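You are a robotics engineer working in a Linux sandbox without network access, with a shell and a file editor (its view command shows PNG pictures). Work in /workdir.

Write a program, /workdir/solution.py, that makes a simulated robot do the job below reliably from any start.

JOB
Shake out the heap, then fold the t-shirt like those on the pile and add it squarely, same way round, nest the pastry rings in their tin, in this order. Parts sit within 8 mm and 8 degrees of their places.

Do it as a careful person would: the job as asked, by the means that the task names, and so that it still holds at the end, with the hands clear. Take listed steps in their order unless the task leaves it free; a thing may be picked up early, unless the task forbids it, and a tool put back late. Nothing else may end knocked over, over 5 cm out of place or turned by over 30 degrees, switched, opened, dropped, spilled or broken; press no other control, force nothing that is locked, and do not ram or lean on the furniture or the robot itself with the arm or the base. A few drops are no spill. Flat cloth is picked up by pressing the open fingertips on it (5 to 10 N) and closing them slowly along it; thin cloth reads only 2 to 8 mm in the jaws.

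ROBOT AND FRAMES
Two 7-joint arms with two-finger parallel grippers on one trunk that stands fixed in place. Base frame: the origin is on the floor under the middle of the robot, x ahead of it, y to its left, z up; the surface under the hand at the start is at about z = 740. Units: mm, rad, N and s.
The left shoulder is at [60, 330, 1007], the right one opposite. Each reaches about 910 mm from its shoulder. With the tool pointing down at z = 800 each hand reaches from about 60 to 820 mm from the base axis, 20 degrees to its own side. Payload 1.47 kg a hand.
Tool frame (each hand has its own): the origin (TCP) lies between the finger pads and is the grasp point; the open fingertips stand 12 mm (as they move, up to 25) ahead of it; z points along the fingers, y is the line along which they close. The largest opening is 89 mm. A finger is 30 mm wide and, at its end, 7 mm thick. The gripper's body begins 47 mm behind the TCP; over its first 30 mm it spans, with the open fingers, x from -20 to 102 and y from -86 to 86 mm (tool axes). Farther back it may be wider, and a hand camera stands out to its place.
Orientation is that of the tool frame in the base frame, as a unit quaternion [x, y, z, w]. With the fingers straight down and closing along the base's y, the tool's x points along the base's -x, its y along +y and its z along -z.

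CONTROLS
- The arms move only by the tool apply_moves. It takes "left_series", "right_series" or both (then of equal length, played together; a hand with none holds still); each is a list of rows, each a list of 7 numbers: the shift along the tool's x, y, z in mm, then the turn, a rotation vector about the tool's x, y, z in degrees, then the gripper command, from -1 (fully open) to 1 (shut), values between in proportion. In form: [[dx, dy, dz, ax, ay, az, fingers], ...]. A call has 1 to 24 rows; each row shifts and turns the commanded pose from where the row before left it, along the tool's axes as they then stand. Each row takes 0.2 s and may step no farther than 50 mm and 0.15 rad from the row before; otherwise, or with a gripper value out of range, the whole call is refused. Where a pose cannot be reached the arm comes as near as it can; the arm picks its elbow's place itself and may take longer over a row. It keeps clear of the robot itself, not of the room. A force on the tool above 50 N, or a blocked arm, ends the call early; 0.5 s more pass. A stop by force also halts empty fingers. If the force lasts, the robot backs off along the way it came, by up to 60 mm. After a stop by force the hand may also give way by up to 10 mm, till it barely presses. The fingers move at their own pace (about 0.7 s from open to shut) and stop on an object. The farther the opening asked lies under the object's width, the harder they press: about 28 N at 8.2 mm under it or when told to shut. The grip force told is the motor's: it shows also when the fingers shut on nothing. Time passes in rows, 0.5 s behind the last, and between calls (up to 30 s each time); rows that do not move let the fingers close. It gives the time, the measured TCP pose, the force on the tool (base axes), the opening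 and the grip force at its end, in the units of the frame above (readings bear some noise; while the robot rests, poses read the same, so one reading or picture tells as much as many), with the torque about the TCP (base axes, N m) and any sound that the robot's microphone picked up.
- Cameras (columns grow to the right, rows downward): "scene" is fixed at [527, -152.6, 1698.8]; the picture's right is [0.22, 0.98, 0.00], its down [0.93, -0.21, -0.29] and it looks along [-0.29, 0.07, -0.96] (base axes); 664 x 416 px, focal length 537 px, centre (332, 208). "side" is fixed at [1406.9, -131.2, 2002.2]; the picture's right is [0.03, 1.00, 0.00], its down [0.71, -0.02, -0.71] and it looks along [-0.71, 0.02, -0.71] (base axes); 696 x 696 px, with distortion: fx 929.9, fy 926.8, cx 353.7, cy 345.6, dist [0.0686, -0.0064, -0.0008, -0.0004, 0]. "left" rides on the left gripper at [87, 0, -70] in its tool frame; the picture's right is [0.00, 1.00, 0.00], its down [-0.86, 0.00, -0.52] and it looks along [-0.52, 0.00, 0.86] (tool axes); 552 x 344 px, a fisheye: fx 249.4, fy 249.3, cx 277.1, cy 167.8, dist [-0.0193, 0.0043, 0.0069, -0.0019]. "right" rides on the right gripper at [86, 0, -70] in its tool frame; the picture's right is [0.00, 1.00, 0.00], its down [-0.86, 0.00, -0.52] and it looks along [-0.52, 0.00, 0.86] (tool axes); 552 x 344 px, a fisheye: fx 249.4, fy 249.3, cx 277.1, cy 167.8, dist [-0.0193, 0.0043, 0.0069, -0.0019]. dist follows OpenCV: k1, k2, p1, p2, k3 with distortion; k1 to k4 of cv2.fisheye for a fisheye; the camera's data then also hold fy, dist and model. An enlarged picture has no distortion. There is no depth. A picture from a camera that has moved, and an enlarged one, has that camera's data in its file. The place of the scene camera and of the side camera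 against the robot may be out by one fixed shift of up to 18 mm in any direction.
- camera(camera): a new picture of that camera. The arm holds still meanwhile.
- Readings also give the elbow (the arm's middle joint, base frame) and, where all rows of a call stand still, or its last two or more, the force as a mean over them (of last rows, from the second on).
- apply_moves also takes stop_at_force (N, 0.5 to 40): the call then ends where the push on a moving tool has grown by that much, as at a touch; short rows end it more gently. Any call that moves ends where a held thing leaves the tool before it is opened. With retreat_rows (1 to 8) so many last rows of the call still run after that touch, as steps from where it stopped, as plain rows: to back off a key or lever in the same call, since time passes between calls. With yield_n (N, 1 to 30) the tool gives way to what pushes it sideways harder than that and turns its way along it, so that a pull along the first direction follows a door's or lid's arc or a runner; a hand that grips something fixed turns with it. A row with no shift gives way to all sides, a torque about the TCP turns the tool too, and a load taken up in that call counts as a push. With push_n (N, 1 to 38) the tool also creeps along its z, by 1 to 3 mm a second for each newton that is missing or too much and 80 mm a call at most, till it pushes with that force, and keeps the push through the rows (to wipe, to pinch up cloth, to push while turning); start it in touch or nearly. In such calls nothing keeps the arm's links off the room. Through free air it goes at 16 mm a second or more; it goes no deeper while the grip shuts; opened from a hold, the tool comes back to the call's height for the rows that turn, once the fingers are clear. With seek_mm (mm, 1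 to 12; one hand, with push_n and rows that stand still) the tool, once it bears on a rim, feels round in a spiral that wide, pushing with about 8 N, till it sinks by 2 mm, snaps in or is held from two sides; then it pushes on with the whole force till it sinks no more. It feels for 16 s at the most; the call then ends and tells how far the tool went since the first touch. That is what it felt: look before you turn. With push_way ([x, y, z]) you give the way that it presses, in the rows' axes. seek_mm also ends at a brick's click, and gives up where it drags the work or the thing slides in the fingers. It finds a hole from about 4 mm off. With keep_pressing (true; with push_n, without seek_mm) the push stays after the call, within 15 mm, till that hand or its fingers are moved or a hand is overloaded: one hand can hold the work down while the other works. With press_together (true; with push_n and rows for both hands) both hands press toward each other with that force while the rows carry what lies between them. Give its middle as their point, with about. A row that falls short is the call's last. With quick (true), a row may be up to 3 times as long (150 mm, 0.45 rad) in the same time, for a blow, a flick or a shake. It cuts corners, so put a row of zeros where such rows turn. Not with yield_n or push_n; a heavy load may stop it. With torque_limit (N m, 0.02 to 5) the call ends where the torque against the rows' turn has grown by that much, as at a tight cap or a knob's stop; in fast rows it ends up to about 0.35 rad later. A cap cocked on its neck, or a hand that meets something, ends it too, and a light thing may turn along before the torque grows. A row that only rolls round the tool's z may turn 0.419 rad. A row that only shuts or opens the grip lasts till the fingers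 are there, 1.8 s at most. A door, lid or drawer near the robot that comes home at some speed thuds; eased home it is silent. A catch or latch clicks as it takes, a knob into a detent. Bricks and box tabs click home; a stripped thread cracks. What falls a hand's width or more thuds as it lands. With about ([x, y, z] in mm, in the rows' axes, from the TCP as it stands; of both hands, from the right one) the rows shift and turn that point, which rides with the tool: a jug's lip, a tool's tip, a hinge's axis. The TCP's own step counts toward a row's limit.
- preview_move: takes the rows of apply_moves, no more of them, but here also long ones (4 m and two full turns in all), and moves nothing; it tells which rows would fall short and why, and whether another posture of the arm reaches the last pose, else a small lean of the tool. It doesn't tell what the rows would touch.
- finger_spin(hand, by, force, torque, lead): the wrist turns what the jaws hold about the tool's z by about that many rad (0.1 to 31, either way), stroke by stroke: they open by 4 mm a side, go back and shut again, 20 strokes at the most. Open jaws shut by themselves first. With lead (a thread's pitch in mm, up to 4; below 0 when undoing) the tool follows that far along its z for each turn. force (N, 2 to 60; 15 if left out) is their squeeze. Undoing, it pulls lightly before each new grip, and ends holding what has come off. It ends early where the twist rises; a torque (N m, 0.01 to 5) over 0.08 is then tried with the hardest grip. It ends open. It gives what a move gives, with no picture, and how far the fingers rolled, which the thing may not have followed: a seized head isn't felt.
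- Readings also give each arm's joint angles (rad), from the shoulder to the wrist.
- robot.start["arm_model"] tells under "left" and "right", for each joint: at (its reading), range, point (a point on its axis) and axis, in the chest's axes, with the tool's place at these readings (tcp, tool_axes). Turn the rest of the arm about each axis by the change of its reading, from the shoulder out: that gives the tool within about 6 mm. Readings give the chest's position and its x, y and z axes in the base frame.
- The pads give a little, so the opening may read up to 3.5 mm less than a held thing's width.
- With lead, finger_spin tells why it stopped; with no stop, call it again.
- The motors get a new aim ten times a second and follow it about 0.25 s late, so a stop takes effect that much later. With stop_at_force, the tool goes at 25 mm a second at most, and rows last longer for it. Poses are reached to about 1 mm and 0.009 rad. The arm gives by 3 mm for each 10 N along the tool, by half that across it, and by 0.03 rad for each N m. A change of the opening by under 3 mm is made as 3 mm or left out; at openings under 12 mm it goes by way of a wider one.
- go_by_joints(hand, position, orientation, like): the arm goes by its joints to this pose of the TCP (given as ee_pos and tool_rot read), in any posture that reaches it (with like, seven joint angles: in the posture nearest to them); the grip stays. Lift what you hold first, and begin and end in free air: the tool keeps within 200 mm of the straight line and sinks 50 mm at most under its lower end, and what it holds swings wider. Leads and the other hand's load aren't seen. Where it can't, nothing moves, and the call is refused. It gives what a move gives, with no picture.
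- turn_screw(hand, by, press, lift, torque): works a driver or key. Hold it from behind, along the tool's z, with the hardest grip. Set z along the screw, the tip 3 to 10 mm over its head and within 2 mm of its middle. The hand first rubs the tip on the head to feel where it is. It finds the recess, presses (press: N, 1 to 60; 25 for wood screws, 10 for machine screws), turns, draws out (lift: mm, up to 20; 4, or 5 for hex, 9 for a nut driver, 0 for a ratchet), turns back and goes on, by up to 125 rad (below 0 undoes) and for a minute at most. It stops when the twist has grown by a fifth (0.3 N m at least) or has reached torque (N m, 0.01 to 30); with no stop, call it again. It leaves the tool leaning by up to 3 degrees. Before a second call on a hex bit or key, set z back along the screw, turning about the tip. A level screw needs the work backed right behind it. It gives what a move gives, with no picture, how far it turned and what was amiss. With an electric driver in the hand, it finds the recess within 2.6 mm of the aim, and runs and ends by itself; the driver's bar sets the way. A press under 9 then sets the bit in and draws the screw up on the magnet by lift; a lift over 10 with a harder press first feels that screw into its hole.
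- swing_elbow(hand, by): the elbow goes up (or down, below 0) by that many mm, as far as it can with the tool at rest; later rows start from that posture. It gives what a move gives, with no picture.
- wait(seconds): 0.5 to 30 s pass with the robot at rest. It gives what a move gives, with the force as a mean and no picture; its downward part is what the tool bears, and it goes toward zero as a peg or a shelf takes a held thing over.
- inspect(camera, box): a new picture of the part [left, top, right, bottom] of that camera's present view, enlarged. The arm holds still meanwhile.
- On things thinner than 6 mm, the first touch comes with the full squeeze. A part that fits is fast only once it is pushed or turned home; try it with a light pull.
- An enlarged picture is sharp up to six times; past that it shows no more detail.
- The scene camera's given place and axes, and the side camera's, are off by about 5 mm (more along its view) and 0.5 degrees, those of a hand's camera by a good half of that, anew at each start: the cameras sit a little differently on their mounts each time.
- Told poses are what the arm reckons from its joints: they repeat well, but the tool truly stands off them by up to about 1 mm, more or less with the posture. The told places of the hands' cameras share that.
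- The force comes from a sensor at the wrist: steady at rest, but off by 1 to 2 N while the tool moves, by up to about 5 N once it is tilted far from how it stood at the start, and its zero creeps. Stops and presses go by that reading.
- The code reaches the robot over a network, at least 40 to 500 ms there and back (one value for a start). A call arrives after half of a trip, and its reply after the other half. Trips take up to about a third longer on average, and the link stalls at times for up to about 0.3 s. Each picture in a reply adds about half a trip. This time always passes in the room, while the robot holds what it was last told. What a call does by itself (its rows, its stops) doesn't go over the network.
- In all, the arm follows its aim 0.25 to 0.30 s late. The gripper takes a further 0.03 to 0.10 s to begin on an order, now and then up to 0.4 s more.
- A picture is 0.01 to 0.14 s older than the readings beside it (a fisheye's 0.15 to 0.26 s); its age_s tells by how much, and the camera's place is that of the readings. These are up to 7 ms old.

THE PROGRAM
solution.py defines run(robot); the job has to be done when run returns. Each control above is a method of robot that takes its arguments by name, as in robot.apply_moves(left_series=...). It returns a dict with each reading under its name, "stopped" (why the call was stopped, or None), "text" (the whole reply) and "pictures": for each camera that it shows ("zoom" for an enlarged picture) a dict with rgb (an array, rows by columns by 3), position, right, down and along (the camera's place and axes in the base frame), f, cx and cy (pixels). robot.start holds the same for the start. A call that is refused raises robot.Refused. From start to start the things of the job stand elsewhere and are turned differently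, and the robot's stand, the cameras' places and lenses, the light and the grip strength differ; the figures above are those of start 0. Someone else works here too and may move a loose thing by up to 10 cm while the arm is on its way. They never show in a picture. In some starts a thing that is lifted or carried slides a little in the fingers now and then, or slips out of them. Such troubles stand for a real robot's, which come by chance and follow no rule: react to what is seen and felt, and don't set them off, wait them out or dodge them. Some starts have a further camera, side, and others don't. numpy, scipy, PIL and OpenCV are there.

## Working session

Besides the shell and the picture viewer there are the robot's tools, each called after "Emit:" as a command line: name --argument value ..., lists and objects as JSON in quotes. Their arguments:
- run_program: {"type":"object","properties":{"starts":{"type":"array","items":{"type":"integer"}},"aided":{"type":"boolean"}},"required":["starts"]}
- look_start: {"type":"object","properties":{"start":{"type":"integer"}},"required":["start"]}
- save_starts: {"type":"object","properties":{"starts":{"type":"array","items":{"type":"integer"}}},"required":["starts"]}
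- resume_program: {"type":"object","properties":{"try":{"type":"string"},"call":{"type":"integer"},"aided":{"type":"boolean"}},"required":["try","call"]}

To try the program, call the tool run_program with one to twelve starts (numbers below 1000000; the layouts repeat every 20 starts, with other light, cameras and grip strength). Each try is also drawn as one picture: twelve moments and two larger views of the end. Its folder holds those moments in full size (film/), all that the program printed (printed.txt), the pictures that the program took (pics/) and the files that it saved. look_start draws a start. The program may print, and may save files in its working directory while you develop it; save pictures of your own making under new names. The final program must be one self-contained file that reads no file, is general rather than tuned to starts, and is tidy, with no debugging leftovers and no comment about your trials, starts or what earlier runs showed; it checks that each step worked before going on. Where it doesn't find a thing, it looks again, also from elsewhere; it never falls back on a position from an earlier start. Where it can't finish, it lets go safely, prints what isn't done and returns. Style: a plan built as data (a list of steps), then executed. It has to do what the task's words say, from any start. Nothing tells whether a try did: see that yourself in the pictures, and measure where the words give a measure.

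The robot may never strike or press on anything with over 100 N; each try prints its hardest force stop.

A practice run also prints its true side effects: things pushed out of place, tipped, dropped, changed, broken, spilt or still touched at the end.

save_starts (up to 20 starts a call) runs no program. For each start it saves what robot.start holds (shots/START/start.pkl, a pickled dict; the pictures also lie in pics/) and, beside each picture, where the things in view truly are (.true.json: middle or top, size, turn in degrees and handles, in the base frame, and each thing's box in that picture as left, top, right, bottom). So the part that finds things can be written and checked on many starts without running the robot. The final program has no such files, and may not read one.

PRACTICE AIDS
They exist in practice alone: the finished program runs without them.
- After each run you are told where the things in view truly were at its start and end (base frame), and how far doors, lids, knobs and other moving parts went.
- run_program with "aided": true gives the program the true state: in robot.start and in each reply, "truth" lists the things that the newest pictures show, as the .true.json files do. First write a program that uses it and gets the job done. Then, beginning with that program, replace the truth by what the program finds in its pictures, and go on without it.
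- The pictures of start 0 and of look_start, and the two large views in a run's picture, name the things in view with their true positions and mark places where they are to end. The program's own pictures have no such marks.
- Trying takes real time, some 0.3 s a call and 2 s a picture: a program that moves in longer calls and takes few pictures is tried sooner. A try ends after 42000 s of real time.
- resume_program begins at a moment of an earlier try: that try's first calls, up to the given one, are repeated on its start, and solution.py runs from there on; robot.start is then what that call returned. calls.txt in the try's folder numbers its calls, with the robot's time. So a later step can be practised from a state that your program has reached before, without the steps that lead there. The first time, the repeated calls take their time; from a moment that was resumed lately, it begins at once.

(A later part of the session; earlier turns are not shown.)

```bash
cd /workdir; ls; wc -l src/*.py; cat build.sh; cat solution.py
```

```text
__pycache__
build.sh
coll.py
core.py
corn.py
dev.py
devlog.py
devwrap.py
dry.py
dryr.py
exp004.py
exp007.py
exp008.py
exp009.py
exp014.py
fake.py
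kin.py
lib.py
lyingset.py
mont.py
pics
pinches.py
ringtest.py
runs
rv.py
shots
sol.py
solution.py
src
src_011
src_012
start0
viz
wrap010k.py
wrap011.py
wrap012.py
wrap013.py
wrap015.py
  239 src/a_motion.py
  210 src/b_vision.py
  389 src/c_shirt.py
  218 src/d_rings.py
   42 src/z_plan.py
 1098 total
#!/bin/bash
# joins src/*.py into sol.py (the self-contained program)
cd /workdir; cat src/[a-z]_*.py > sol.py; python3 -c "import sol"
import sys; sys.path.insert(0,'/workdir')
import devwrap, devlog, sol, numpy as np
def run(robot):
    P=sol.build_plan(); rng=np.random.default_rng(devlog.start_number()); done=set()
    def before(job):
        call=job.arms.call; spy=job.arms.robot
        def c(name,**k):
            rows=k.get('left_series'); o=job.arms.opening('left')
            if name=='apply_moves' and rows and len(k)==1 and len(rows)>=4 and o>15 and job.arms.pose['left'][6]<o-5 and rows[-1][6]==rows[0][6] and rows[0][2]<-10 and spy.tag not in done:
                done.add(spy.tag)
                if rng.random()<.6:
                    n=len(rows)-int(rng.integers(1,min(4,len(rows)-1))); devlog.log('INJECT',n,len(rows))
                    for r in rows[n:]: r[6]=1-2*min(o+7,88)/88.7
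            return call(name,**k)
        job.arms.call=c
    devwrap.drive(robot,cap=420,plan=P[:1]+P[10:],before=before)
```

```bash
cd /workdir; cat src/a_motion.py; cat src/z_plan.py
```

```text
from collections import Counter, namedtuple
from functools import partial

import cv2
import numpy as np
from scipy import ndimage
from scipy.optimize import least_squares
from scipy.signal import fftconvolve
from scipy.spatial.transform import Rotation

LEFT, RIGHT = HANDS = ('left', 'right')
OTHER = {LEFT: RIGHT, RIGHT: LEFT}
SIDE = {LEFT: 1, RIGHT: -1}
SHOULDER = {hand: np.array([60., 330. * SIDE[hand], 1007.]) for hand in HANDS}
CAMERA_ON_TOOL = np.array([86.5, 0., -70.])
FULL_GAP = 88.7
TABLE = 740.
TIP, FINGER = 24., 7.
UP = np.array([0., 0., 1.])
FAST, BRISK = 125., 80.
AREA_X, AREA_Y = (222., 720.), (-580., -115.)
PILE_TOP = 782.
FOLDED = np.array([229., 189.])
HALF_SHIRT = np.array([(0, 0), (0, 159), (252, 159), (247, 202), (323, 240), (390, 122), (430, 50), (419, 0)], float)
SHIRT_PARTS = {'hem': (0, 1), 'side': (1, 2), 'sleeve': (2, 5), 'shoulder': (5, 7)}
HEM_CORNER, SLEEVE_TIP, NECK_CORNER = HALF_SHIRT[[1, 4, 6]]
WIDEST_SPAN = 435.
HEM_FLAP, PAST_NECK, STRIP_WIDTH, HEM_WIDTH = 78., 47., 190., 170.
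FOLD_GAP, FOLD_RISE, FOLD_SLACK = 36., .75, {LEFT: 20., RIGHT: 42.}
EdgeGrip = namedtuple('EdgeGrip', 'inset gap lean')
HEM_GRIP, FOLD_GRIP = EdgeGrip(12., 36., 6.), EdgeGrip(12., 42., 14.)
SPLAY, CLOSEST_SPAN = 12., 142.
DRAG_HEIGHT, DRAG_SAG, FOLD_LOSS = 160., 76., 15.
BITE, OVERSHOOT, END_LEAN = 22., 22., 35.
Rim = namedtuple('Rim', 'diameter wall top')
TIN, TIN_FLOOR = Rim(70., 3.5, TABLE + 22), TABLE + 4
RING_HEIGHT, RING_GRIP = 32., 8.
RINGS = [Rim(diameter, 1.3, TABLE + RING_HEIGHT) for diameter in (58., 48.5, 39., 29.5, 20.)]
NEST_TOP = TIN_FLOOR + RING_HEIGHT
POINTING_DOWN = Rotation.from_euler('x', 180, degrees=True)


def unit(degrees):
    return np.array([np.cos(np.radians(degrees)), np.sin(np.radians(degrees))])


def axes(degrees):
    return np.array([unit(degrees), unit(degrees + 90)])


def bearing(v):
    return float(np.degrees(np.arctan2(v[1], v[0])))


def length(v):
    return float(np.linalg.norm(v))


def wrap(angle, around=0., period=360.):
    """The angle plus as many periods as bring it nearest to `around`."""
    return around + (angle - around + period / 2) % period - period / 2


def at(xy, z):
    return np.array([xy[0], xy[1], z], float)


def outward(hand, xy):
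    return bearing(np.asarray(xy)[:2] - SHOULDER[hand][:2])


def tool_frame(spin, lean):
    """Fingers down, camera toward the bearing `spin`, then the fingers tipped toward `lean` (degrees)."""
    tip = Rotation.from_rotvec([lean[1], -lean[0], 0.], degrees=True)
    return tip * Rotation.from_euler('z', spin, degrees=True) * POINTING_DOWN


def lean_needed(hand, place, lean=(0., 0.)):
    """How much the tool has to lean outward, on top of `lean`, for the wrist to stay within the arm's length."""
    more = np.arange(0., 80., .5)
    leans = np.radians(np.asarray(lean) + more[:, None] * unit(outward(hand, place)))
    tilt = np.linalg.norm(leans, axis=1, keepdims=True)
    ways = np.hstack([leans * np.sinc(tilt / np.pi), -np.cos(tilt)])
    wrist = place - 269 * ways - SHOULDER[hand]
    along = (wrist * ways).sum(1)
    across = np.linalg.norm(wrist - along[:, None] * ways, axis=1)
    return float(more[np.argmin(np.maximum(np.hypot(along, across - 76), 634.))])


def to(place=None, spin=None, lean=None, gap=None):
    """A goal for one hand; what is left out stays as it is."""
    nan = float('nan')
    return np.r_[[nan] * 3 if place is None else place, nan if spin is None else spin,
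                 [nan] * 2 if lean is None else lean, nan if gap is None else gap].astype(float)


def fingertips(place, spin, lean, gap=None):
    """The goal that puts the tips of the nearly closed fingers at `place`."""
    return to(place - TIP * tool_frame(spin, lean).apply(UP), spin, lean, gap)


def abreast(middle, z, heading, span, leans, gap=None):
    """The goals for both hands close together, in a row across `heading`, the fingers leaning toward it."""
    across = unit(heading + 90)
    return {hand: fingertips(at(middle - SIDE[hand] * span / 2 * across, z), heading + 90,
                             lean * unit(heading) - (hand == RIGHT) * SPLAY * across, gap) for hand, lean in zip(HANDS, leans)}


AROUND = np.arange(360.)
CIRCLE = unit(AROUND).T
PARKED = {LEFT: to([330, 20, 1050], -55, (0, 0)), RIGHT: to([330, -540, 1120], 0, (0, 0))}


class Arms:
    """Moves both hands along paths given in the base frame. A pose is x, y, z, spin, lean (2), gap."""

    def __init__(self, robot):
        self.robot = robot
        self.read = dict(robot.start)
        self.pose = {}
        for hand in HANDS:
            frame = self.frame(hand)
            way = frame.apply(UP)
            lean = np.degrees(np.arccos(np.clip(-way[2], -1, 1))) * unit(bearing(way))
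            spin = bearing((tool_frame(0., lean) * POINTING_DOWN).inv().apply(frame.apply([1., 0., 0.])))
            wrist = outward(hand, self.place(hand)) + SIDE[hand] * np.degrees(self.read[hand + '_joint angles'][6])
            gap = self.opening(hand) if self.read[hand + '_grasp_force'] < 5 else 0.
            self.pose[hand] = to(self.place(hand), wrap(spin, wrist), lean, gap)

    def call(self, name, **arguments):
        reply = getattr(self.robot, name)(**arguments)
        self.read.update(reply)
        return reply

    def place(self, hand):
        return np.array(self.read[hand + '_ee_pos'], float)

    def frame(self, hand):
        return Rotation.from_quat(self.read[hand + '_tool_rot'])

    def opening(self, hand):
        return self.read[hand + '_opening']

    @staticmethod
    def reachable_frame(hand, pose):
        more = lean_needed(hand, pose[:3], pose[4:6])
        return tool_frame(pose[3], pose[4:6] + more * unit(outward(hand, pose)))

    def spread(self, poses, leg, step, turn):
        """The poses, one per row, that lead from `poses` through a leg at the given pace."""
        goals = {h: np.where(np.isnan(leg.get(h, to())), p, leg.get(h, to())) for h, p in poses.items()}
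        share = np.linspace(0, 1, 25)
        cost = np.full(len(share) - 1, 1e-9)
        for h in poses:
            line = poses[h] + share[:, None] * (goals[h] - poses[h])
            frames = Rotation.concatenate([self.reachable_frame(h, p) for p in line])
            cost = np.maximum.reduce([cost, np.linalg.norm(np.diff(line[:, :3], axis=0), axis=1) / step,
                                      (frames[:-1].inv() * frames[1:]).magnitude() / turn])
        rows = max(leg.get('rows', 1), int(np.ceil(cost.sum() - 1e-3)))
        stops = np.interp(np.arange(1, rows + 1) / rows, np.r_[0, np.cumsum(cost)] / cost.sum(), share)
        return [{h: poses[h] + s * (goals[h] - poses[h]) for h in poses} for s in stops]

    def move(self, *legs, step=48., **options):
        """Plays legs ({hand: goal}, with 'rows' to slow one down). Tells whether all of them ran."""
        quick = step > 50 or any(leg.get('step', 0) > 50 for leg in legs)
        most_step, most_turn = (149., .448) if quick else (49.8, .149)
        track = [{h: self.pose[h] for h in HANDS if any(h in leg for leg in legs)}]
        for leg in legs:
            pace = leg.get('step', step)
            track += self.spread(track[-1], leg, pace, min(.4, max(.135, pace / 300)) if quick else .135)
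        if quick:
            options['quick'] = True
        for first in range(1, len(track), 24):
            part = track[first:first + 24]
            series = {}
            for h in part[0]:
                place, frame, rows = self.place(h), self.frame(h), []
                for pose in (poses[h] for poses in part):
                    shift = frame.inv().apply(pose[:3] - place)
                    twist = (frame.inv() * self.reachable_frame(h, pose)).as_rotvec()
                    shift *= most_step / max(most_step, length(shift))
                    twist *= most_turn / max(most_turn, length(twist))
                    rows.append([*shift, *np.degrees(twist), np.clip(1 - 2 * pose[6] / FULL_GAP, -1, 1)])
                    place, frame = place + frame.apply(shift), frame * Rotation.from_rotvec(twist)
                series[h + '_series'] = np.round(rows, 5).tolist()
            stopped = self.call('apply_moves', **series, **options)['stopped']
            if 'push_n' not in options:
                stopped = stopped or any(length(p[:3] - self.place(h)) > 18 for h, p in part[-1].items())
            for h in part[0]:
                if stopped:
                    poses = [poses[h] for poses in track[first - 1:first + 24]]
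                    self.pose[h] = min(poses[::-1], key=lambda p: length(p[:3] - self.place(h))).copy()
                else:
                    self.pose[h] = part[-1][h].copy()
                if stopped or 'push_n' in options:
                    self.pose[h][:3] = self.place(h)
            if stopped:
                return False
        return True

    def askew(self, hand):
        """Whether the elbow has wandered off to one side."""
        return abs(self.read[hand + '_joint angles'][2]) > .42

    def take_posture(self, hand, goal):
        """Goes to a pose with the elbow up and the wrist unwound."""
        out = outward(hand, goal)
        like = np.radians([-SIDE[hand] * out, -25, 0, 110, 0, 70, SIDE[hand] * (goal[3] - out)])
        try:
            self.call('go_by_joints', hand=hand, position=goal[:3].tolist(), like=like.tolist(),
                      orientation=self.reachable_frame(hand, goal).as_quat().tolist())
        except self.robot.Refused:
            return
        self.pose[hand][:6] = goal[:6]


def viewpoint(xy, height, spin):
    """The goal that puts the hand's camera straight over xy, with the fingers out of its view."""
    lean = 22. * unit(spin)
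    return to(at(xy, TABLE + height) - tool_frame(spin, lean).apply(CAMERA_ON_TOOL), spin, lean, FULL_GAP)


def project(picture, points):
    """Pixels of base-frame points in an enlarged (undistorted) picture."""
    d = np.asarray(points, float) - picture['position']
    depth = np.maximum(d @ np.asarray(picture['along']), 1.)
    return np.stack([picture['f'] * (d @ np.asarray(picture['right'])) / depth + picture['cx'],
                     picture['f'] * (d @ np.asarray(picture['down'])) / depth + picture['cy']], -1)


def unproject(picture, pixels, z):
    """Where the rays through pixels meet the level plane at height z."""
    pixels = np.asarray(pixels, float)
    ray = (np.asarray(picture['along']) + (pixels[..., :1] - picture['cx']) / picture['f'] * picture['right']
           + (pixels[..., 1:] - picture['cy']) / picture['f'] * picture['down'])
    origin = np.asarray(picture['position'], float)
    return origin[:2] + ray[..., :2] * (z - origin[2]) / ray[..., 2:]



Step = namedtuple('Step', 'name action fallback tries', defaults=[None, 1])


def build_plan():
    """Each step names the one to go back to if it does not work, and how often it may be tried."""
    again, look = 'take a corner', 'find the tin and the rings'
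    return [Step('find the pile', survey),
            Step('shake the heap', shake_heap, again, 2),
            Step(again, take_a_corner, again, 4),
            Step('take the far corner', take_the_far_corner, again, 4),
            Step('spread the t-shirt', spread_till_the_hem_shows, again, 3),
            Step('lay it flat', lay_flat, again, 3),
            Step('fold its first side', fold_first_side, again, 3),
            Step('fold its second side', fold_second_side, again, 3),
            Step('fold it in half', fold_in_half, again, 3),
            Step('add it to the pile', add_to_pile, again, 3),
            Step(look, find_rings, look, 2),
            Step('gauge the camera', gauge_camera, look, 3),
            *(Step(f'nest the {ring.diameter:.0f} mm ring', partial(nest_ring, ring), look, 8) for ring in RINGS)]


def execute(job, plan):
    """Runs the steps in turn, going back where one of them did not work. Returns what is left undone."""
    names, index, failures = [step.name for step in plan], 0, Counter()
    while index < len(plan):
        step = plan[index]
        try:
            step.action(job)
            index += 1
        except Stopped as trouble:
            print(f'{step.name}: {trouble}')
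            failures[step.name] += 1
            if failures[step.name] >= step.tries:
                break
            index = names.index(step.fallback)
    return names[index:]


def run(robot):
    undone = execute(Job(robot), build_plan())
    print('Not done: ' + ', '.join(undone) if undone else 'Done.')
```

```bash
cd /workdir; cat src/d_rings.py
```

```text
def finger_reach(gap):
    """How far the fingertips stand ahead of the TCP."""
    return TIP - 12 * (gap / FULL_GAP) ** 2.5


def hover(job, goal):
    """Brings the left hand over the rings to a pose just above them."""
    arms = job.arms
    if arms.askew(LEFT):
        job.go({LEFT: to(at(arms.place(LEFT), 930))}, step=BRISK)
        arms.take_posture(LEFT, np.r_[at(goal, 930), goal[3:]])
    level = np.clip(arms.place(LEFT)[2], max(goal[2], 830), 870)
    job.go({LEFT: np.r_[at(goal, level), goal[3:]]}, {LEFT: goal}, step=BRISK)


def close_picture(job):
    return job.arms.call('inspect', camera=LEFT, box=[137, 20, 417, 300])['pictures']['zoom']


def locate(job, rim, xy, spin):
    """Where a rim lies that is expected at xy, seen from just above it; None if it is not there."""
    hover(job, to(at(xy, rim.top + 58), spin, (0, 0), rim.diameter + 16))
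    found, score = Edges(close_picture(job), xy, rim.top + job.depth_error, rim.diameter / 2 + 16, .25).rim(rim)
    return found - job.side_error @ axes(spin) if score > .66 else None


def find_rings(job):
    """Finds the tin and, largest first, the rings that stand outside it."""
    job.go({RIGHT: PARKED[RIGHT]}, step=FAST)
    wanted, job.rings, job.overviews, job.tin, job.socket = RINGS[len(job.nested):], {}, [], None, None
    for xy, height in (((380, 40), 460), ((410, -110), 460), ((340, 110), 400)):
        lift = {LEFT: to(at(job.arms.place(LEFT), max(job.arms.place(LEFT)[2], 900)))}
        job.overviews.append(job.picture_from(LEFT, viewpoint(xy, height, outward(LEFT, xy)), [lift]))
        edges = Edges(job.overviews[-1], (400., -30.), RINGS[0].top, 300, 1.)
        if job.tin is None:
            place, score = edges.tin()
            if score < .45:
                continue
            job.tin = place
        for ring in (ring for ring in wanted if ring not in job.rings):
            place, score = edges.rim(ring, bare_table(job, edges))
            if score > .62:
                job.rings[ring] = place
        if len(job.rings) == len(wanted):
            break
    if job.tin is None:
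        raise Stopped('the tin is not to be seen')


def obstacles(job):
    """The tin, the standing rings and the near end of the pile, each as a middle and a radius."""
    corners = job.pile.corners(job.pile_size - 40)
    return ([(place, rim.diameter / 2) for rim, place in [(TIN, job.tin), *job.rings.items()]]
            + [(place, 20.) for a, b in ((0, 2), (2, 3), (3, 1)) for place in np.linspace(corners[a], corners[b], 7)])


def bare_table(job, edges):
    return np.all([edges.clear_of(place, radius + 9) for place, radius in obstacles(job)], 0)


def room(job, places, but=None):
    return min(np.linalg.norm(places - place, axis=-1).min() - radius for place, radius in obstacles(job) if place is not but)


def gauge_camera(job):
    """Looks at one ring from opposite sides: its size and its two places tell how the camera sits on the hand."""
    if job.side_error is not None:
        return
    if not job.rings:
        raise Stopped('no ring is to be seen')
    (ring, xy), pictures = max(job.rings.items(), key=lambda item: item[0].diameter), []
    spins = outward(LEFT, xy) + np.array([-90., 90.])
    for spin in spins:
        hover(job, to(at(xy, ring.top + 58), spin, (0, 0), ring.diameter + 16))
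        pictures.append(close_picture(job))
    fits = {depth: [Edges(picture, xy, ring.top + depth, 50, .25).rim(ring) for picture in pictures] for depth in np.arange(-15., 12., 1.5)}
    depth = max(fits, key=lambda depth: sum(score for _, score in fits[depth]))
    (first, _), (second, _) = fits[depth]
    if min(score for _, score in fits[depth]) < .66 or length(first - second) > 24:
        raise Stopped('the ring does not show from both sides')
    job.depth_error, job.side_error = depth, axes(spins[0]) @ (first - second) / 2


def holds_ring(job, ring):
    return -4.5 < job.arms.opening(LEFT) - ring.diameter < 3


def lower(job, goal, pace, *first):
    """Goes down gently. Tells whether the way was free."""
    return job.arms.move(*first, {LEFT: goal, 'step': pace}, stop_at_force=3)


def open_and_lift(job, by=6):
    place = job.arms.place(LEFT)
    job.go({LEFT: to(gap=min(job.arms.opening(LEFT) + by, FULL_GAP))}, {LEFT: to(), 'rows': 2},
           {LEFT: to(at(place, max(place[2] + 10, 835)))})


def set_aside(job, lean):
    """Sets what the left hand holds down on a free part of the table, the fingers leaning by so much."""
    spot = max(np.array([(400., -190.), (330., -230.), (290., -150.), (460., -200.)]), key=lambda xy: min(room(job, xy), 95))
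    spin = outward(LEFT, spot)
    job.go({LEFT: to(job.arms.place(LEFT) + 60 * UP)}, {LEFT: fingertips(at(spot, 830), spin, lean * unit(spin))})
    lower(job, fingertips(at(spot, TABLE + 12), spin, lean * unit(spin)), 4.)
    open_and_lift(job, 22)


def find_fallen(job, ring):
    """The middle and the axis of a ring that lies on its side, or None."""
    def fit(picture, xy, reach, step):
        edges = Edges(picture, xy, TABLE + ring.diameter / 2, reach + 40, 1.)
        return edges.lying(ring, step, bare_table(job, edges) & ~edges.clear_of(xy, reach))
    tiles = [(x, y) for x in range(260, 560, 90) for y in range(-210, 190, 90)]
    found = sorted((fit(picture, xy, 64, 15) for picture in job.overviews[:2] for xy in tiles), key=lambda found: -found[1])
    for xy in [xy for xy, score, _ in found if score > .33][:3]:
        xy, score, axis = fit(job.picture_from(LEFT, viewpoint(xy, 270, outward(LEFT, xy))), xy, 28, 4)
        if score > .42:
            return xy - job.side_error @ axes(job.arms.pose[LEFT][3]), axis


def recover(job, ring, socket):
    """Deals with a ring that does not stand on the table: it is stood up, or taken off the top of the tin."""
    fallen = find_fallen(job, ring)
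    if fallen:
        xy, axis = fallen
        spin = wrap(axis, outward(LEFT, xy), 180)
        tips, lean = at(xy - unit(spin), TABLE + max(ring.diameter / 2 - 5, 7.5)), -20 * unit(spin)
        gap = ring.diameter + np.clip(2 * (room(job, xy + np.outer((1, -1), unit(spin + 90)) * ring.diameter / 2) - 12), 16, 40)
    else:
        tips, spin, lean, gap = at(job.tin, socket.top + 4), outward(LEFT, job.tin), (0, 0), FULL_GAP
    hover(job, fingertips(at(tips, 825), spin, lean, min(gap, FULL_GAP)))
    if lower(job, fingertips(tips, spin, lean), 4.):
        job.go({LEFT: to(gap=11)}, {LEFT: to(), 'rows': 2})
        if job.arms.opening(LEFT) > 15:
            return set_aside(job, 58. if fallen else 0.)
    open_and_lift(job)


def take_ring(job, ring):
    """Grips a standing ring by its top, the fingers turned away from its neighbours. Returns where it stood."""
    xy = job.rings[ring]
    fingers = np.array([(along, side * (ring.diameter / 2 + 16)) for along in (-15, 0, 15) for side in (1, -1)])
    spin = max(outward(LEFT, xy) + np.arange(-90., 91., 10.),
               key=lambda spin: min(room(job, xy + fingers @ axes(spin), xy), 18) - abs(spin - outward(LEFT, xy)) / 40)
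    xy = locate(job, ring, xy, spin)
    if xy is None:
        raise Stopped('the ring is no longer where it was')
    grip = at(xy, ring.top - RING_GRIP + finger_reach(ring.diameter))
    if lower(job, to(grip), 5., {LEFT: to(grip + 22 * UP), 'step': 5.}):
        job.go({LEFT: to(grip, gap=ring.diameter - 9)}, {LEFT: to()})
        if holds_ring(job, ring):
            return xy
    open_and_lift(job)
    raise Stopped('the fingers did not get hold of the ring')


def insert(job, ring, socket, aim, foot):
    """Lowers the held ring, whose foot is `foot` under the TCP, into the socket. On a rim it lifts and tries beside."""
    arms, entry = job.arms, socket.top + foot
    home = max(TIN_FLOOR + 1 + foot, socket.top + 4.5 + finger_reach(ring.diameter))
    for shift in [np.zeros(2)] + [2.2 * unit(turn) for turn in (0, 180, 90, 270)] + [3.8 * unit(turn) for turn in range(0, 360, 45)]:
        xy, above = aim + shift @ axes(arms.pose[LEFT][3]), arms.place(LEFT)[2]
        if shift.any():
            above = max(above, entry) + 4
            job.go({LEFT: to(at(arms.place(LEFT), above))}, {LEFT: to(at(xy, above))})
        if not holds_ring(job, ring):
            raise Stopped('the ring slipped out')
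        if lower(job, to(at(xy, home)), 2., {LEFT: to(at(xy, min(above, entry + 6))), 'step': 5.}):
            return
        if arms.place(LEFT)[2] < entry - 9:
            return job.go({LEFT: to(arms.place(LEFT) + 2.5 * UP)})
    raise Stopped('the ring does not go in')


def carry_to_tin(job, ring, socket):
    arms, spin = job.arms, outward(LEFT, job.tin)
    stand = take_ring(job, ring)
    grip, taken_spin = arms.place(LEFT), arms.pose[LEFT][3]
    toward_middle = .7 * (job.tin - job.socket) / max(length(job.tin - job.socket), 3.)
    aim = job.socket + toward_middle - (stand - grip[:2]) @ unit(taken_spin) * unit(spin)
    level = grip[2] + NEST_TOP - TABLE + 9
    try:
        job.go({LEFT: to(at(grip, level))}, {LEFT: to(at(aim, level), spin)}, step=40)
        tin, score = Edges(close_picture(job), job.tin, TIN.top, 75, 1.).tin()
        if score < .2 or length(tin - job.tin) > 22:
            raise Stopped('the tin has moved')
        insert(job, ring, socket, aim, grip[2] - TABLE)
    except Stopped:
        if holds_ring(job, ring):
            job.go({LEFT: to(at(arms.place(LEFT), level))}, {LEFT: to(at(grip, level), taken_spin)}, step=40)
            lower(job, to(grip), 4.)
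        raise
    finally:
        open_and_lift(job)


def nest_ring(ring, job):
    """Puts a ring into the tin, or into the ring that went in before it, and looks whether it sits there."""
    if ring in job.nested:
        return
    socket, spin = job.nested[-1]._replace(top=NEST_TOP) if job.nested else TIN, outward(LEFT, job.tin)
    if ring in job.rings:
        if job.socket is None:
            job.socket = locate(job, socket, job.tin, spin)
            if job.socket is None:
                raise Stopped('the tin is no longer where it was')
            job.tin = job.socket
        carry_to_tin(job, ring, socket)
    job.socket = locate(job, ring._replace(top=NEST_TOP), job.tin, spin)
    if job.socket is None:
        if ring not in job.rings:
            recover(job, ring, socket)
        raise Stopped('the ring is not in the tin yet')
    job.nested.append(ring)
    job.rings.pop(ring, None)
```

```bash
cd /workdir; cat src/c_shirt.py
```

```text
class Stopped(Exception):
    """A move or a grip did not come off."""


Grip = namedtuple('Grip', 'xy spin inward tip', defaults=[(0., 0.)])


def shaking(places, way):
    return [{**{hand: to(place + k * np.array(way, float)) for hand, place in places.items()}, 'step': 140}
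            for k in (1, -1, 1, -1, 0)]


class Job:
    """The robot and what it has seen so far."""

    def __init__(self, robot):
        self.arms = Arms(robot)
        self.pile = self.pile_size = self.cloth = self.shirt = self.folded = self.dropped_at = None
        self.span, self.face_up = 0., False
        self.tin = self.socket = self.side_error = self.depth_error = None
        self.rings, self.nested, self.overviews = {}, [], []

    def go(self, *legs, **options):
        """Moves, and says so if the hands did not get there."""
        if not self.arms.move(*legs, **options):
            raise Stopped(self.arms.read['stopped'] or 'a pose is out of reach')

    def park(self):
        """Brings the hands up and out of each other's way, one after the other."""
        for hand in HANDS:
            place = self.arms.place(hand)
            if place[2] < 880:
                self.arms.move({hand: to(at(place, 900), lean=(0, 0))}, step=BRISK)
        for hand in HANDS:
            if not self.holds(hand) and (not self.arms.move({hand: PARKED[hand]}, step=FAST) or self.arms.askew(hand)):
                self.arms.take_posture(hand, PARKED[hand])

    def picture_from(self, hand, goal, first=()):
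        if not self.arms.move(*first, {hand: goal}, step=FAST):
            self.park()
            self.arms.move({hand: goal}, step=FAST)
        if self.arms.askew(hand) or length(self.arms.place(hand) - goal[:3]) > 18:
            self.arms.take_posture(hand, goal)
        return self.arms.call('inspect', camera=hand, box=[147, 3, 407, 263])['pictures']['zoom']

    def look_at_cloth(self, hand=RIGHT, first=(), over=(450, -350), height=560, z=TABLE + 4):
        for xy, height in ((over, height), ((380, -280), 600), ((500, -400), 600)):
            view = TopView(self.picture_from(hand, viewpoint(xy, height, 0. if hand == RIGHT else -55.), first), z)
            found = view.patches(view.hidden_by(self.pile.corners(self.pile_size + 22), PILE_TOP))
            if found:
                self.cloth = found[0]
                return self.cloth
            first = ()
        raise Stopped('the t-shirt is not to be seen')

    def let_go_and_look(self, hands, stroke=(0., 0.), **where):
        """Opens the hands, takes them away and looks at the cloth."""
        away = {LEFT: PARKED[LEFT], RIGHT: to([450, -420, 1000])}
        return self.look_at_cloth(first=self.letting_go(hands, stroke=stroke) + [{hand: away[hand] for hand in hands}], **where)

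    def look_at_pile(self, over, height, first=()):
        """Finds the pile: the patch that shows its print and fills its rectangle."""
        for shift in ((0, 0), (60, -60), (-60, 60)):
            xy = np.add(over, shift)
            view = TopView(self.picture_from(LEFT, viewpoint(xy, height, outward(LEFT, xy)), first), PILE_TOP - 10)
            for patch in view.patches():
                frame, size = patch.box()
                if patch.face_up and patch.area > .83 * size.prod() and abs(size - FOLDED).max() < 32:
                    self.pile, self.pile_size = frame, size
                    return
            first = ()
        raise Stopped('the pile is not to be seen')

    def clear_of_pile(self, margin):
        """The y that leaves this margin to the right of the pile."""
        return self.pile.corners(self.pile_size)[:, 1].min() - margin

    def holds(self, *hands):
        return all(.7 < self.arms.opening(hand) < 26 and self.arms.pose[hand][6] < 1 for hand in hands)

    def check_hold(self, *hands):
        if not self.holds(*hands):
            raise Stopped('the cloth slipped out')

    def tip(self, hand):
        return self.arms.place(hand) + TIP * self.arms.frame(hand).apply(UP)

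    def tips_apart(self):
        return length(self.tip(LEFT) - self.tip(RIGHT))

    def pinch(self, grips, gap, hover):
        """Presses the open fingertips on the cloth and closes them along it."""
        arms, over, down = self.arms, {}, {}
        for hand, (xy, spin, _, tip) in grips.items():
            needed = lean_needed(hand, at(xy, TABLE + TIP))
            lean = np.clip(1.1 * needed / (unit(spin) @ unit(outward(hand, xy))), -40, 40) if needed else 0.
            height = max(hover, 22. * (xy[1] < AREA_Y[0] + 25)) + 15 * abs(np.sin(np.radians(lean)))
            over[hand] = fingertips(at(xy, TABLE + height + 45), spin, lean * unit(spin) + tip, gap)
            down[hand] = fingertips(at(xy, TABLE + height), spin, lean * unit(spin) + tip)
        self.go(over, {**down, 'step': 35}, step=FAST)
        start = {hand: arms.pose[hand][:3].copy() for hand in grips}
        wait = 6 + int(max(start[hand][2] - TABLE - TIP - 8 for hand in grips) / 3.2)
        legs = [{**{hand: to() for hand in grips}, 'rows': int(np.clip(wait, 6, 10))}]
        for n, narrower in enumerate([*np.arange(gap - 5, 11, -5.), 0, 0, 0]):
            legs.append({hand: to(start[hand] + at(unit(grip.spin), 0) * 1.4 * (1 - n % 2), gap=narrower)
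                         for hand, grip in grips.items()})
        arms.move(*legs, push_n=8)

    def pick_up(self, grips, gap, hover=8.):
        """Pinches until each hand has cloth; a hand that missed tries again farther in."""
        for attempt in range(3):
            self.pinch(grips, gap + 6 * attempt, hover)
            grips = {hand: grip._replace(xy=grip.xy + 6 * grip.inward) for hand, grip in grips.items() if not self.holds(hand)}
            if not grips:
                return
            self.go({hand: to(self.arms.place(hand) + 30 * UP, gap=gap) for hand in grips})
        raise Stopped('the fingers closed on nothing')

    def free_points(self, hand):
        """The cloth that this hand can pinch without touching anything else."""
        points = self.cloth.points
        free = ((points[:, 0] > AREA_X[0]) & (points[:, 0] < AREA_X[1]) & (points[:, 1] > AREA_Y[0] - 15)
                & (points[:, 1] < AREA_Y[1]) & (np.linalg.norm(points - SHOULDER[hand][:2], axis=1) < 825)
                & (np.linalg.norm(points - SHOULDER[hand][:2], axis=1) > 215))
        if not free.any():
            raise Stopped('the cloth lies out of reach')
        return points[free]

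    def farthest(self, hand, origin):
        points = self.free_points(hand)
        return points[np.argmax(np.linalg.norm(points - origin, axis=1))]

    def pick_corners(self, corners):
        grips = {}
        for hand, corner in corners.items():
            points = self.free_points(hand)
            corner = points[np.argmin(np.linalg.norm(points - corner, axis=1))]
            inward, out = self.cloth.inward(corner), outward(hand, corner)
            spin = out if lean_needed(hand, at(corner, TABLE + TIP)) else wrap(bearing(inward), out, 180)
            grips[hand] = Grip(corner + 22 * inward, spin, inward)
        self.pick_up(grips, 38, 12)

    def pick_up_end(self, frame, grip):
        """Takes the folded shirt by the two corners at the end away from its collar. Returns their middle and span."""
        end = self.cloth.ends(frame, 0, 40)[0]
        left, right = (self.cloth.flank(frame, side, end + np.arange(20, 51, 10)).mean() for side in (1, -1))
        span, grips = max(left + right - 38, CLOSEST_SPAN), {}
        for hand in HANDS:
            out = (left - right - SIDE[hand] * span) / 2
            edge = self.cloth.ends(frame, out + 8 * SIDE[hand], 12)[0]
            grips[hand] = Grip(frame.world(edge + grip.inset, out), frame.heading + 90, frame.ahead,
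                               grip.lean * frame.ahead - (hand == RIGHT) * SPLAY * frame.left)
        self.go({hand: fingertips(at(g.xy + SIDE[hand] * np.array([0., 90.]), 900), g.spin, g.tip, grip.gap)
                 for hand, g in grips.items()}, step=FAST)
        self.pick_up(grips, grip.gap, 14 + grip.lean / 2)
        return (self.tip(LEFT) + self.tip(RIGHT))[:2] / 2, self.tips_apart() + 3

    def letting_go(self, hands, gap=32, stroke=(0., 0.)):
        """The legs that open these hands, stroke flat what they held, and lift them."""
        pose, stroke = self.arms.pose, at(stroke, 1.5)
        return [{**{hand: to(pose[hand][:3] + UP * 1.5, gap=gap) for hand in hands}, 'rows': 3},
                {**{hand: to(pose[hand][:3] + stroke, lean=pose[hand][4:6] + stroke[:2] / 4.7) for hand in hands}, 'step': 20},
                {**{hand: to(pose[hand][:3] + stroke + 70 * UP) for hand in hands}, 'step': 35}]

    def hang_and_lay(self, span, spins, hang, ends, start_y, widen=0.):
        """Lifts the shirt in both hands, shakes it, and lays it toward the robot till the hands are at `ends`.

        `hang` is how far it hangs under them; `widen` is added to their span if the cloth is still slack."""
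        def row(x, z):
            return {hand: np.array([x, start_y + SIDE[hand] * span / 2, z]) for hand in HANDS}
        start_x, start_z = ends[LEFT][0] + hang + 32, TABLE + TIP + hang - 4
        top = row(520, max(start_z + 50, 1220))
        now = {hand: self.arms.place(hand) for hand in HANDS}
        lifted = max(900., *(p[2] for p in now.values()))
        middle, was = at(sum(now.values()) / 2, 0), now[LEFT] - now[RIGHT]
        half_turned = at(unit((90 + wrap(bearing(was), 90)) / 2), 0) * min(span, length(was)) / 2
        self.go({hand: to(at(now[hand], lifted)) for hand in HANDS},
                {hand: to((middle + at(sum(top.values()) / 2, 0)) / 2 + SIDE[hand] * half_turned + 1060 * UP) for hand in HANDS},
                {hand: to(top[hand], spin, (0, 0)) for hand, spin in zip(HANDS, spins)}, *shaking(top, (45, 0, 0)),
                {**{hand: to(p) for hand, p in row(start_x, start_z).items()}, 'step': 60}, step=BRISK)
        self.check_hold(*HANDS)
        if self.arms.read['right_wrist_force'][1] - self.arms.read['left_wrist_force'][1] < 1.6:
            span = min(WIDEST_SPAN, span + widen)
        self.go({LEFT: to(ends[LEFT]), RIGHT: to([ends[RIGHT][0], ends[LEFT][1] - span + 3, ends[RIGHT][1]])})
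        self.check_hold(*HANDS)


def survey(job):
    job.arms.take_posture(RIGHT, viewpoint((450, -350), 560, 0.))
    job.arms.take_posture(LEFT, viewpoint((560, 0), 520, outward(LEFT, (560, 0))))
    job.look_at_pile((560, 0), 520)


def shake_heap(job):
    middle = job.look_at_cloth(first=[{LEFT: PARKED[LEFT]}], z=TABLE + 50).points.mean(0)
    for height in (93, 60, 35):
        job.go({RIGHT: to(at(middle, TABLE + 160), 0, (0, 0), FULL_GAP)}, {RIGHT: to(at(middle, TABLE + height)), 'step': 35},
               {RIGHT: to(gap=0)}, {RIGHT: to(), 'rows': 3}, step=FAST)
        if job.holds(RIGHT):
            break
    top, job.dropped_at = np.array([400, -250, 1150.]), np.array([440., -470.])
    job.go({RIGHT: to(at(middle, 980))}, {RIGHT: to(top)}, *shaking({RIGHT: top}, (0, 0, 50)),
           {RIGHT: to([340, -200, 1080]), 'step': 45}, {RIGHT: to(at(job.dropped_at, 775)), 'step': 48}, step=BRISK)


def take_a_corner(job):
    """The part that trails farthest behind a dragged shirt is one of its corners."""
    if any(job.holds(hand) for hand in HANDS) and job.dropped_at is None:
        return
    cloth = job.look_at_cloth(first=job.letting_go(HANDS, 50) + [{LEFT: PARKED[LEFT]}])
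    corner = job.farthest(RIGHT, cloth.points.mean(0) if job.dropped_at is None else job.dropped_at)
    job.dropped_at = None
    hand = LEFT if length(corner - SHOULDER[LEFT][:2]) < 825 else RIGHT
    job.go({OTHER[hand]: PARKED[OTHER[hand]]}, step=FAST)
    job.pick_corners({hand: corner})


def take_the_far_corner(job):
    holder = LEFT if job.holds(LEFT) else RIGHT
    free = OTHER[holder]
    top, start, end = {LEFT: ([480, -290, 1320.], [545, -355, 1265], [250, -150, 930]),
                       RIGHT: ([480, -330, 1320.], [560, -215, 1265], [260, -500, 900])}[holder]
    if length(job.arms.place(free) - PARKED[free][:3]) > 30:
        job.go(*job.letting_go([free]), {free: PARKED[free]}, step=FAST)
    place = job.arms.place(holder)
    job.go({holder: to(at(place, max(place[2], 900)))}, {holder: to(top, PARKED[holder][3], (0, 0))},
           *shaking({holder: np.array(top)}, (0, 0, 45)), {holder: to(start), 'step': 40}, {holder: to(end), 'step': 48}, step=BRISK)
    job.look_at_cloth(free, over=(490, -390) if free == RIGHT else (440, -240))
    job.pick_corners({free: job.farthest(free, end[:2])})
    job.span = min(WIDEST_SPAN, job.tips_apart() + 35)


def spread_till_the_hem_shows(job):
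    """Lays the shirt out from both hands, one of them taking the corner that hung lowest, till its hem lies open."""
    kept = 0
    for _ in range(6):
        job.hang_and_lay(job.span, (-55, 0), 355, {LEFT: (252, -150, 778), RIGHT: (262, 778)}, min(-330, -165 - job.span / 2), 22)
        left, right = (job.tip(hand)[:2] for hand in HANDS)
        cloth = job.let_go_and_look([RIGHT])
        job.shirt = shirt = Outline(cloth)
        if shirt.shows('hem', 1, -1) and (shirt.shows('side', 1) or shirt.shows('side', -1)):
            if shirt.heads(-90) and cloth.area > 95e3 and length(shirt.place(HEM_CORNER, -1) - left) < 60:
                return
            if shirt.heads(180) and cloth.area > 70e3 or shirt.heads(0) and cloth.area > 100e3:
                job.go(*job.letting_go([LEFT]), {LEFT: to([330, -90, 900])}, step=FAST)
                return
        points = job.free_points(RIGHT)
        lowest, kept = points[np.argmax(points @ unit(bearing(left - right) - 90))], kept + 1
        nearer_left = length(lowest - left) < length(lowest - right) - 30
        if (nearer_left or cloth.area < 55e3 or kept > 1) and length(lowest - SHOULDER[LEFT][:2]) < 830:
            job.go(*job.letting_go([LEFT]), {LEFT: to([330, -90, 900])}, step=FAST)
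            job.pick_corners({LEFT: lowest, RIGHT: cloth.corner(right, -90)})
            kept = 0
        else:
            job.pick_corners({RIGHT: lowest})
            if kept > 2:
                break
        job.span = min(WIDEST_SPAN, job.tips_apart() + 28)
    job.go(*job.letting_go([LEFT]), {LEFT: PARKED[LEFT]}, step=FAST)
    raise Stopped('the hem does not show')


def lay_flat(job):
    """Takes the hem by its corners and lays the shirt out, collar ahead."""
    frame = job.shirt.frame
    corners = [job.cloth.corner(job.shirt.place(HEM_CORNER, side), frame.heading + 135 * side) for side in (1, -1)]
    left, right = sorted(corners, key=lambda xy: xy @ unit(-45))
    across, grips = (left - right) / length(left - right), {}
    turn = wrap(90 - bearing(across))
    for hand, corner in zip(HANDS, (left, right)):
        if not job.holds(hand):
            spin = wrap(frame.heading + 90, outward(hand, corner) - 45 - turn / 2, 180)
            grips[hand] = Grip(corner + 11 * frame.ahead - 19 * SIDE[hand] * across, spin, frame.ahead)
    job.pick_up(grips, 32)
    span = job.tips_apart() + 16
    job.hang_and_lay(span, [wrap(90, job.arms.pose[hand][3] + turn, 180) for hand in HANDS], 425,
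                     {LEFT: (262, span / 2 - 328, 770), RIGHT: (262, 770)}, min(-335, job.clear_of_pile(170)), 10)
    cloth = job.let_go_and_look(HANDS, stroke=(-28., 0.))
    job.shirt, job.face_up = Outline(cloth), cloth.face_up
    if not (job.shirt.heads(0) and cloth.area > 105e3):
        raise Stopped('the t-shirt does not lie flat')


def flip_by_fold_line(job):
    """Lifts the shirt along the line of its left fold and lays it over, across the table, that side folded on top."""
    cloth, frame = job.cloth, job.shirt.frame
    local = frame.local(cloth.points)
    local = local[(local[:, 1] > -10) & (local[:, 1] < 110)]
    at_hem = np.median(cloth.flank(frame, 1, np.arange(50, 130, 10))) - HEM_FLAP
    at_neck = np.clip(local[np.argmax(local @ [1, .25]), 1], 25, 70) + PAST_NECK
    ends = {LEFT: frame.world(cloth.ends(frame, at_hem)[0] + 21, at_hem),
            RIGHT: frame.world(cloth.ends(frame, at_neck, 3)[1] - 26, at_neck)}
    heading = bearing(ends[RIGHT] - ends[LEFT])
    job.go({LEFT: to(at(ends[LEFT] + [0, 110], 850), heading, (0, 0)), RIGHT: to(at(ends[RIGHT], 900), heading, (0, 0))}, step=FAST)
    job.pick_up({hand: Grip(xy, heading, SIDE[hand] * frame.ahead) for hand, xy in ends.items()}, FOLD_GAP)
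    span = job.tips_apart() + 8
    job.hang_and_lay(span, (-90, -90), 335, {LEFT: (252, -176, 772), RIGHT: (266, 772)}, min(-178, job.clear_of_pile(8)) - span / 2)
    cloth = job.let_go_and_look(HANDS, over=(420, -360), height=520)
    job.shirt, job.face_up = Outline(cloth), cloth.face_up or not job.face_up


def near_fold(job):
    """How far the folded edge lies from the shirt's middle, at the hem and at the shoulder."""
    stations = np.arange(40., 371., 10.)
    slope, offset = straight_line(stations, job.cloth.flank(job.shirt.frame, -1, stations))
    return offset + slope * np.array([20., 380.])


def fold_first_side(job):
    """Each flip turns the shirt over and smooths its free side; the one that leaves it face down is the fold."""
    for _ in range(5):
        flip_by_fold_line(job)
        shirt = job.shirt
        if not (shirt.heads(-88) and job.cloth.area > 70e3):
            break
        at_hem, at_shoulder = near_fold(job)
        at_hem += np.median(job.cloth.flank(shirt.frame, 1, np.arange(20, 91, 10)))
        smooth = all(shirt.shows(part, 1) for part in ('hem', 'side', 'shoulder'))
        if smooth and not job.face_up and 212 < at_hem < 268 and abs(at_shoulder - STRIP_WIDTH / 2) < 17:
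            return
    raise Stopped('the first fold does not lie right')


def fold_second_side(job):
    """Turns the far side over, by its hem corner and its sleeve."""
    cloth, frame = job.cloth, job.shirt.frame
    near = near_fold(job)
    hem = frame.local(cloth.corner(job.shirt.place(HEM_CORNER, 1), frame.heading + 135))
    sleeve = frame.local(cloth.corner(job.shirt.place(SLEEVE_TIP, 1), frame.heading + 75))
    lines = min(HEM_WIDTH - near[0], hem[1] - 64), np.clip(STRIP_WIDTH - near[1], 86, 106)
    starts = {LEFT: hem + [20, -11], RIGHT: sleeve + [-6, -21]}
    job.go({LEFT: to(at(frame.world(*starts[LEFT]) + [-40, 60], 900), frame.heading, (0, 0))}, step=FAST)
    job.pick_up({hand: Grip(frame.world(*p), frame.heading, -frame.left) for hand, p in starts.items()}, 32)
    legs = [{} for _ in range(9)]
    for hand, (along, out) in starts.items():
        flap = out - np.interp(along, (20, 380), lines)
        for n, leg in enumerate(legs, 1):
            share = n / len(legs)
            xy = frame.world(along, out - (flap - FOLD_SLACK[hand] / 2) * (1 - np.cos(np.pi * share)))
            height = TABLE + 4 + 14 * share + FOLD_RISE * (flap - FOLD_SLACK[hand] / 2) * np.sin(np.pi * share)
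            leg[hand] = fingertips(at(xy, height), frame.heading, share * (30 if hand == LEFT else 8) * frame.left)
    job.go(*legs)
    job.check_hold(*HANDS)
    cloth = job.let_go_and_look(HANDS, -24 * frame.left, over=frame.world(215, 0) + [40, 0], height=470, z=TABLE + 9)
    stations = cloth.ends(frame, 0, 40)[0] + np.arange(20., 371., 10.)
    left, right = (cloth.flank(frame, side, stations) for side in (1, -1))
    slope, offset = straight_line(stations, (left - right) / 2)
    job.folded = Frame(frame.world(0, offset), frame.heading + np.degrees(np.arctan(slope)))
    if not (135 < np.median(left + right) < 210 and np.sort(left + right)[-3] < 222):
        raise Stopped('the second fold does not lie right')


def fold_in_half(job):
    """Draws the shirt to the left by its hem, within reach of both hands, and turns the hem over onto the chest."""
    cloth, frame = job.cloth, job.folded
    fold, collar = cloth.ends(frame, 0, 40)[0] + 8, cloth.ends(frame, 0, 75)[1]
    middle, span = job.pick_up_end(frame, HEM_GRIP)
    free = collar - frame.local(middle)[0] - HEM_GRIP.gap / 2
    flap = free - FOLDED[0] - FOLD_LOSS

    def hands(ahead, height, leans):
        return abreast(frame.world(fold + ahead, 0), TABLE + height, frame.heading, span, leans)
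    arc = [hands(flap * np.sin(angle), 22 + (flap - 28) * np.cos(angle), (30, -16 * angle)) for angle in np.radians(np.arange(0, 91, 15))]
    job.go(hands(-5, 60, (15, 6)), hands(FOLDED[0] - free + DRAG_SAG, DRAG_HEIGHT, (30, 6)), *arc, step=36)
    job.check_hold(*HANDS)
    cloth = job.let_go_and_look(HANDS, 24 * frame.ahead, over=frame.world(fold + 115, 0) + [30, 0], height=430, z=TABLE + 12)
    if abs(cloth.box()[1] - FOLDED).max() > 45:
        raise Stopped('the hem does not lie on the chest')


def add_to_pile(job):
    """Lifts the folded shirt by the corners of its fold, turns it, and lays it on the pile from the collar on."""
    cloth, frame = job.cloth, job.folded
    job.look_at_pile(job.pile.origin, 420)
    pile, size = job.pile, cloth.ends(frame, 0, 75)[1] - cloth.ends(frame, 0, 40)[0]
    job.go({LEFT: PARKED[LEFT]}, step=FAST)
    middle, span = job.pick_up_end(frame, FOLD_GRIP)
    hang, end = size - BITE, BITE - size / 2
    far, high, back = pile.world(end + hang + OVERSHOOT, 0), PILE_TOP + hang + 30, wrap(pile.heading + 180, frame.heading - 90)
    lifted = middle + 30 * frame.ahead
    carry = [abreast(lifted + share ** 1.3 * (far - lifted), high, np.interp(share, (0, .75), (frame.heading, back)), span,
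                     (np.interp(share, (0, .6, 1), (30, 0, -22)), np.interp(share, (0, 1), (0, -22)))) for share in np.linspace(0, 1, 9)]
    job.go(abreast(lifted, TABLE + 90, frame.heading, span, (25, 10)), *carry, step=40)
    job.check_hold(*HANDS)
    job.go(abreast(far, PILE_TOP + hang - 8, back, span, (-22, -22)),
           abreast(pile.world(end, 0), PILE_TOP + 9, back, span, (-END_LEAN, -END_LEAN)), step=28)
    job.check_hold(*HANDS)
    job.picture_from(LEFT, viewpoint(pile.origin, 420, outward(LEFT, pile.origin)),
                     job.letting_go(HANDS, 36, -36 * pile.ahead) + [{RIGHT: PARKED[RIGHT]}])
```

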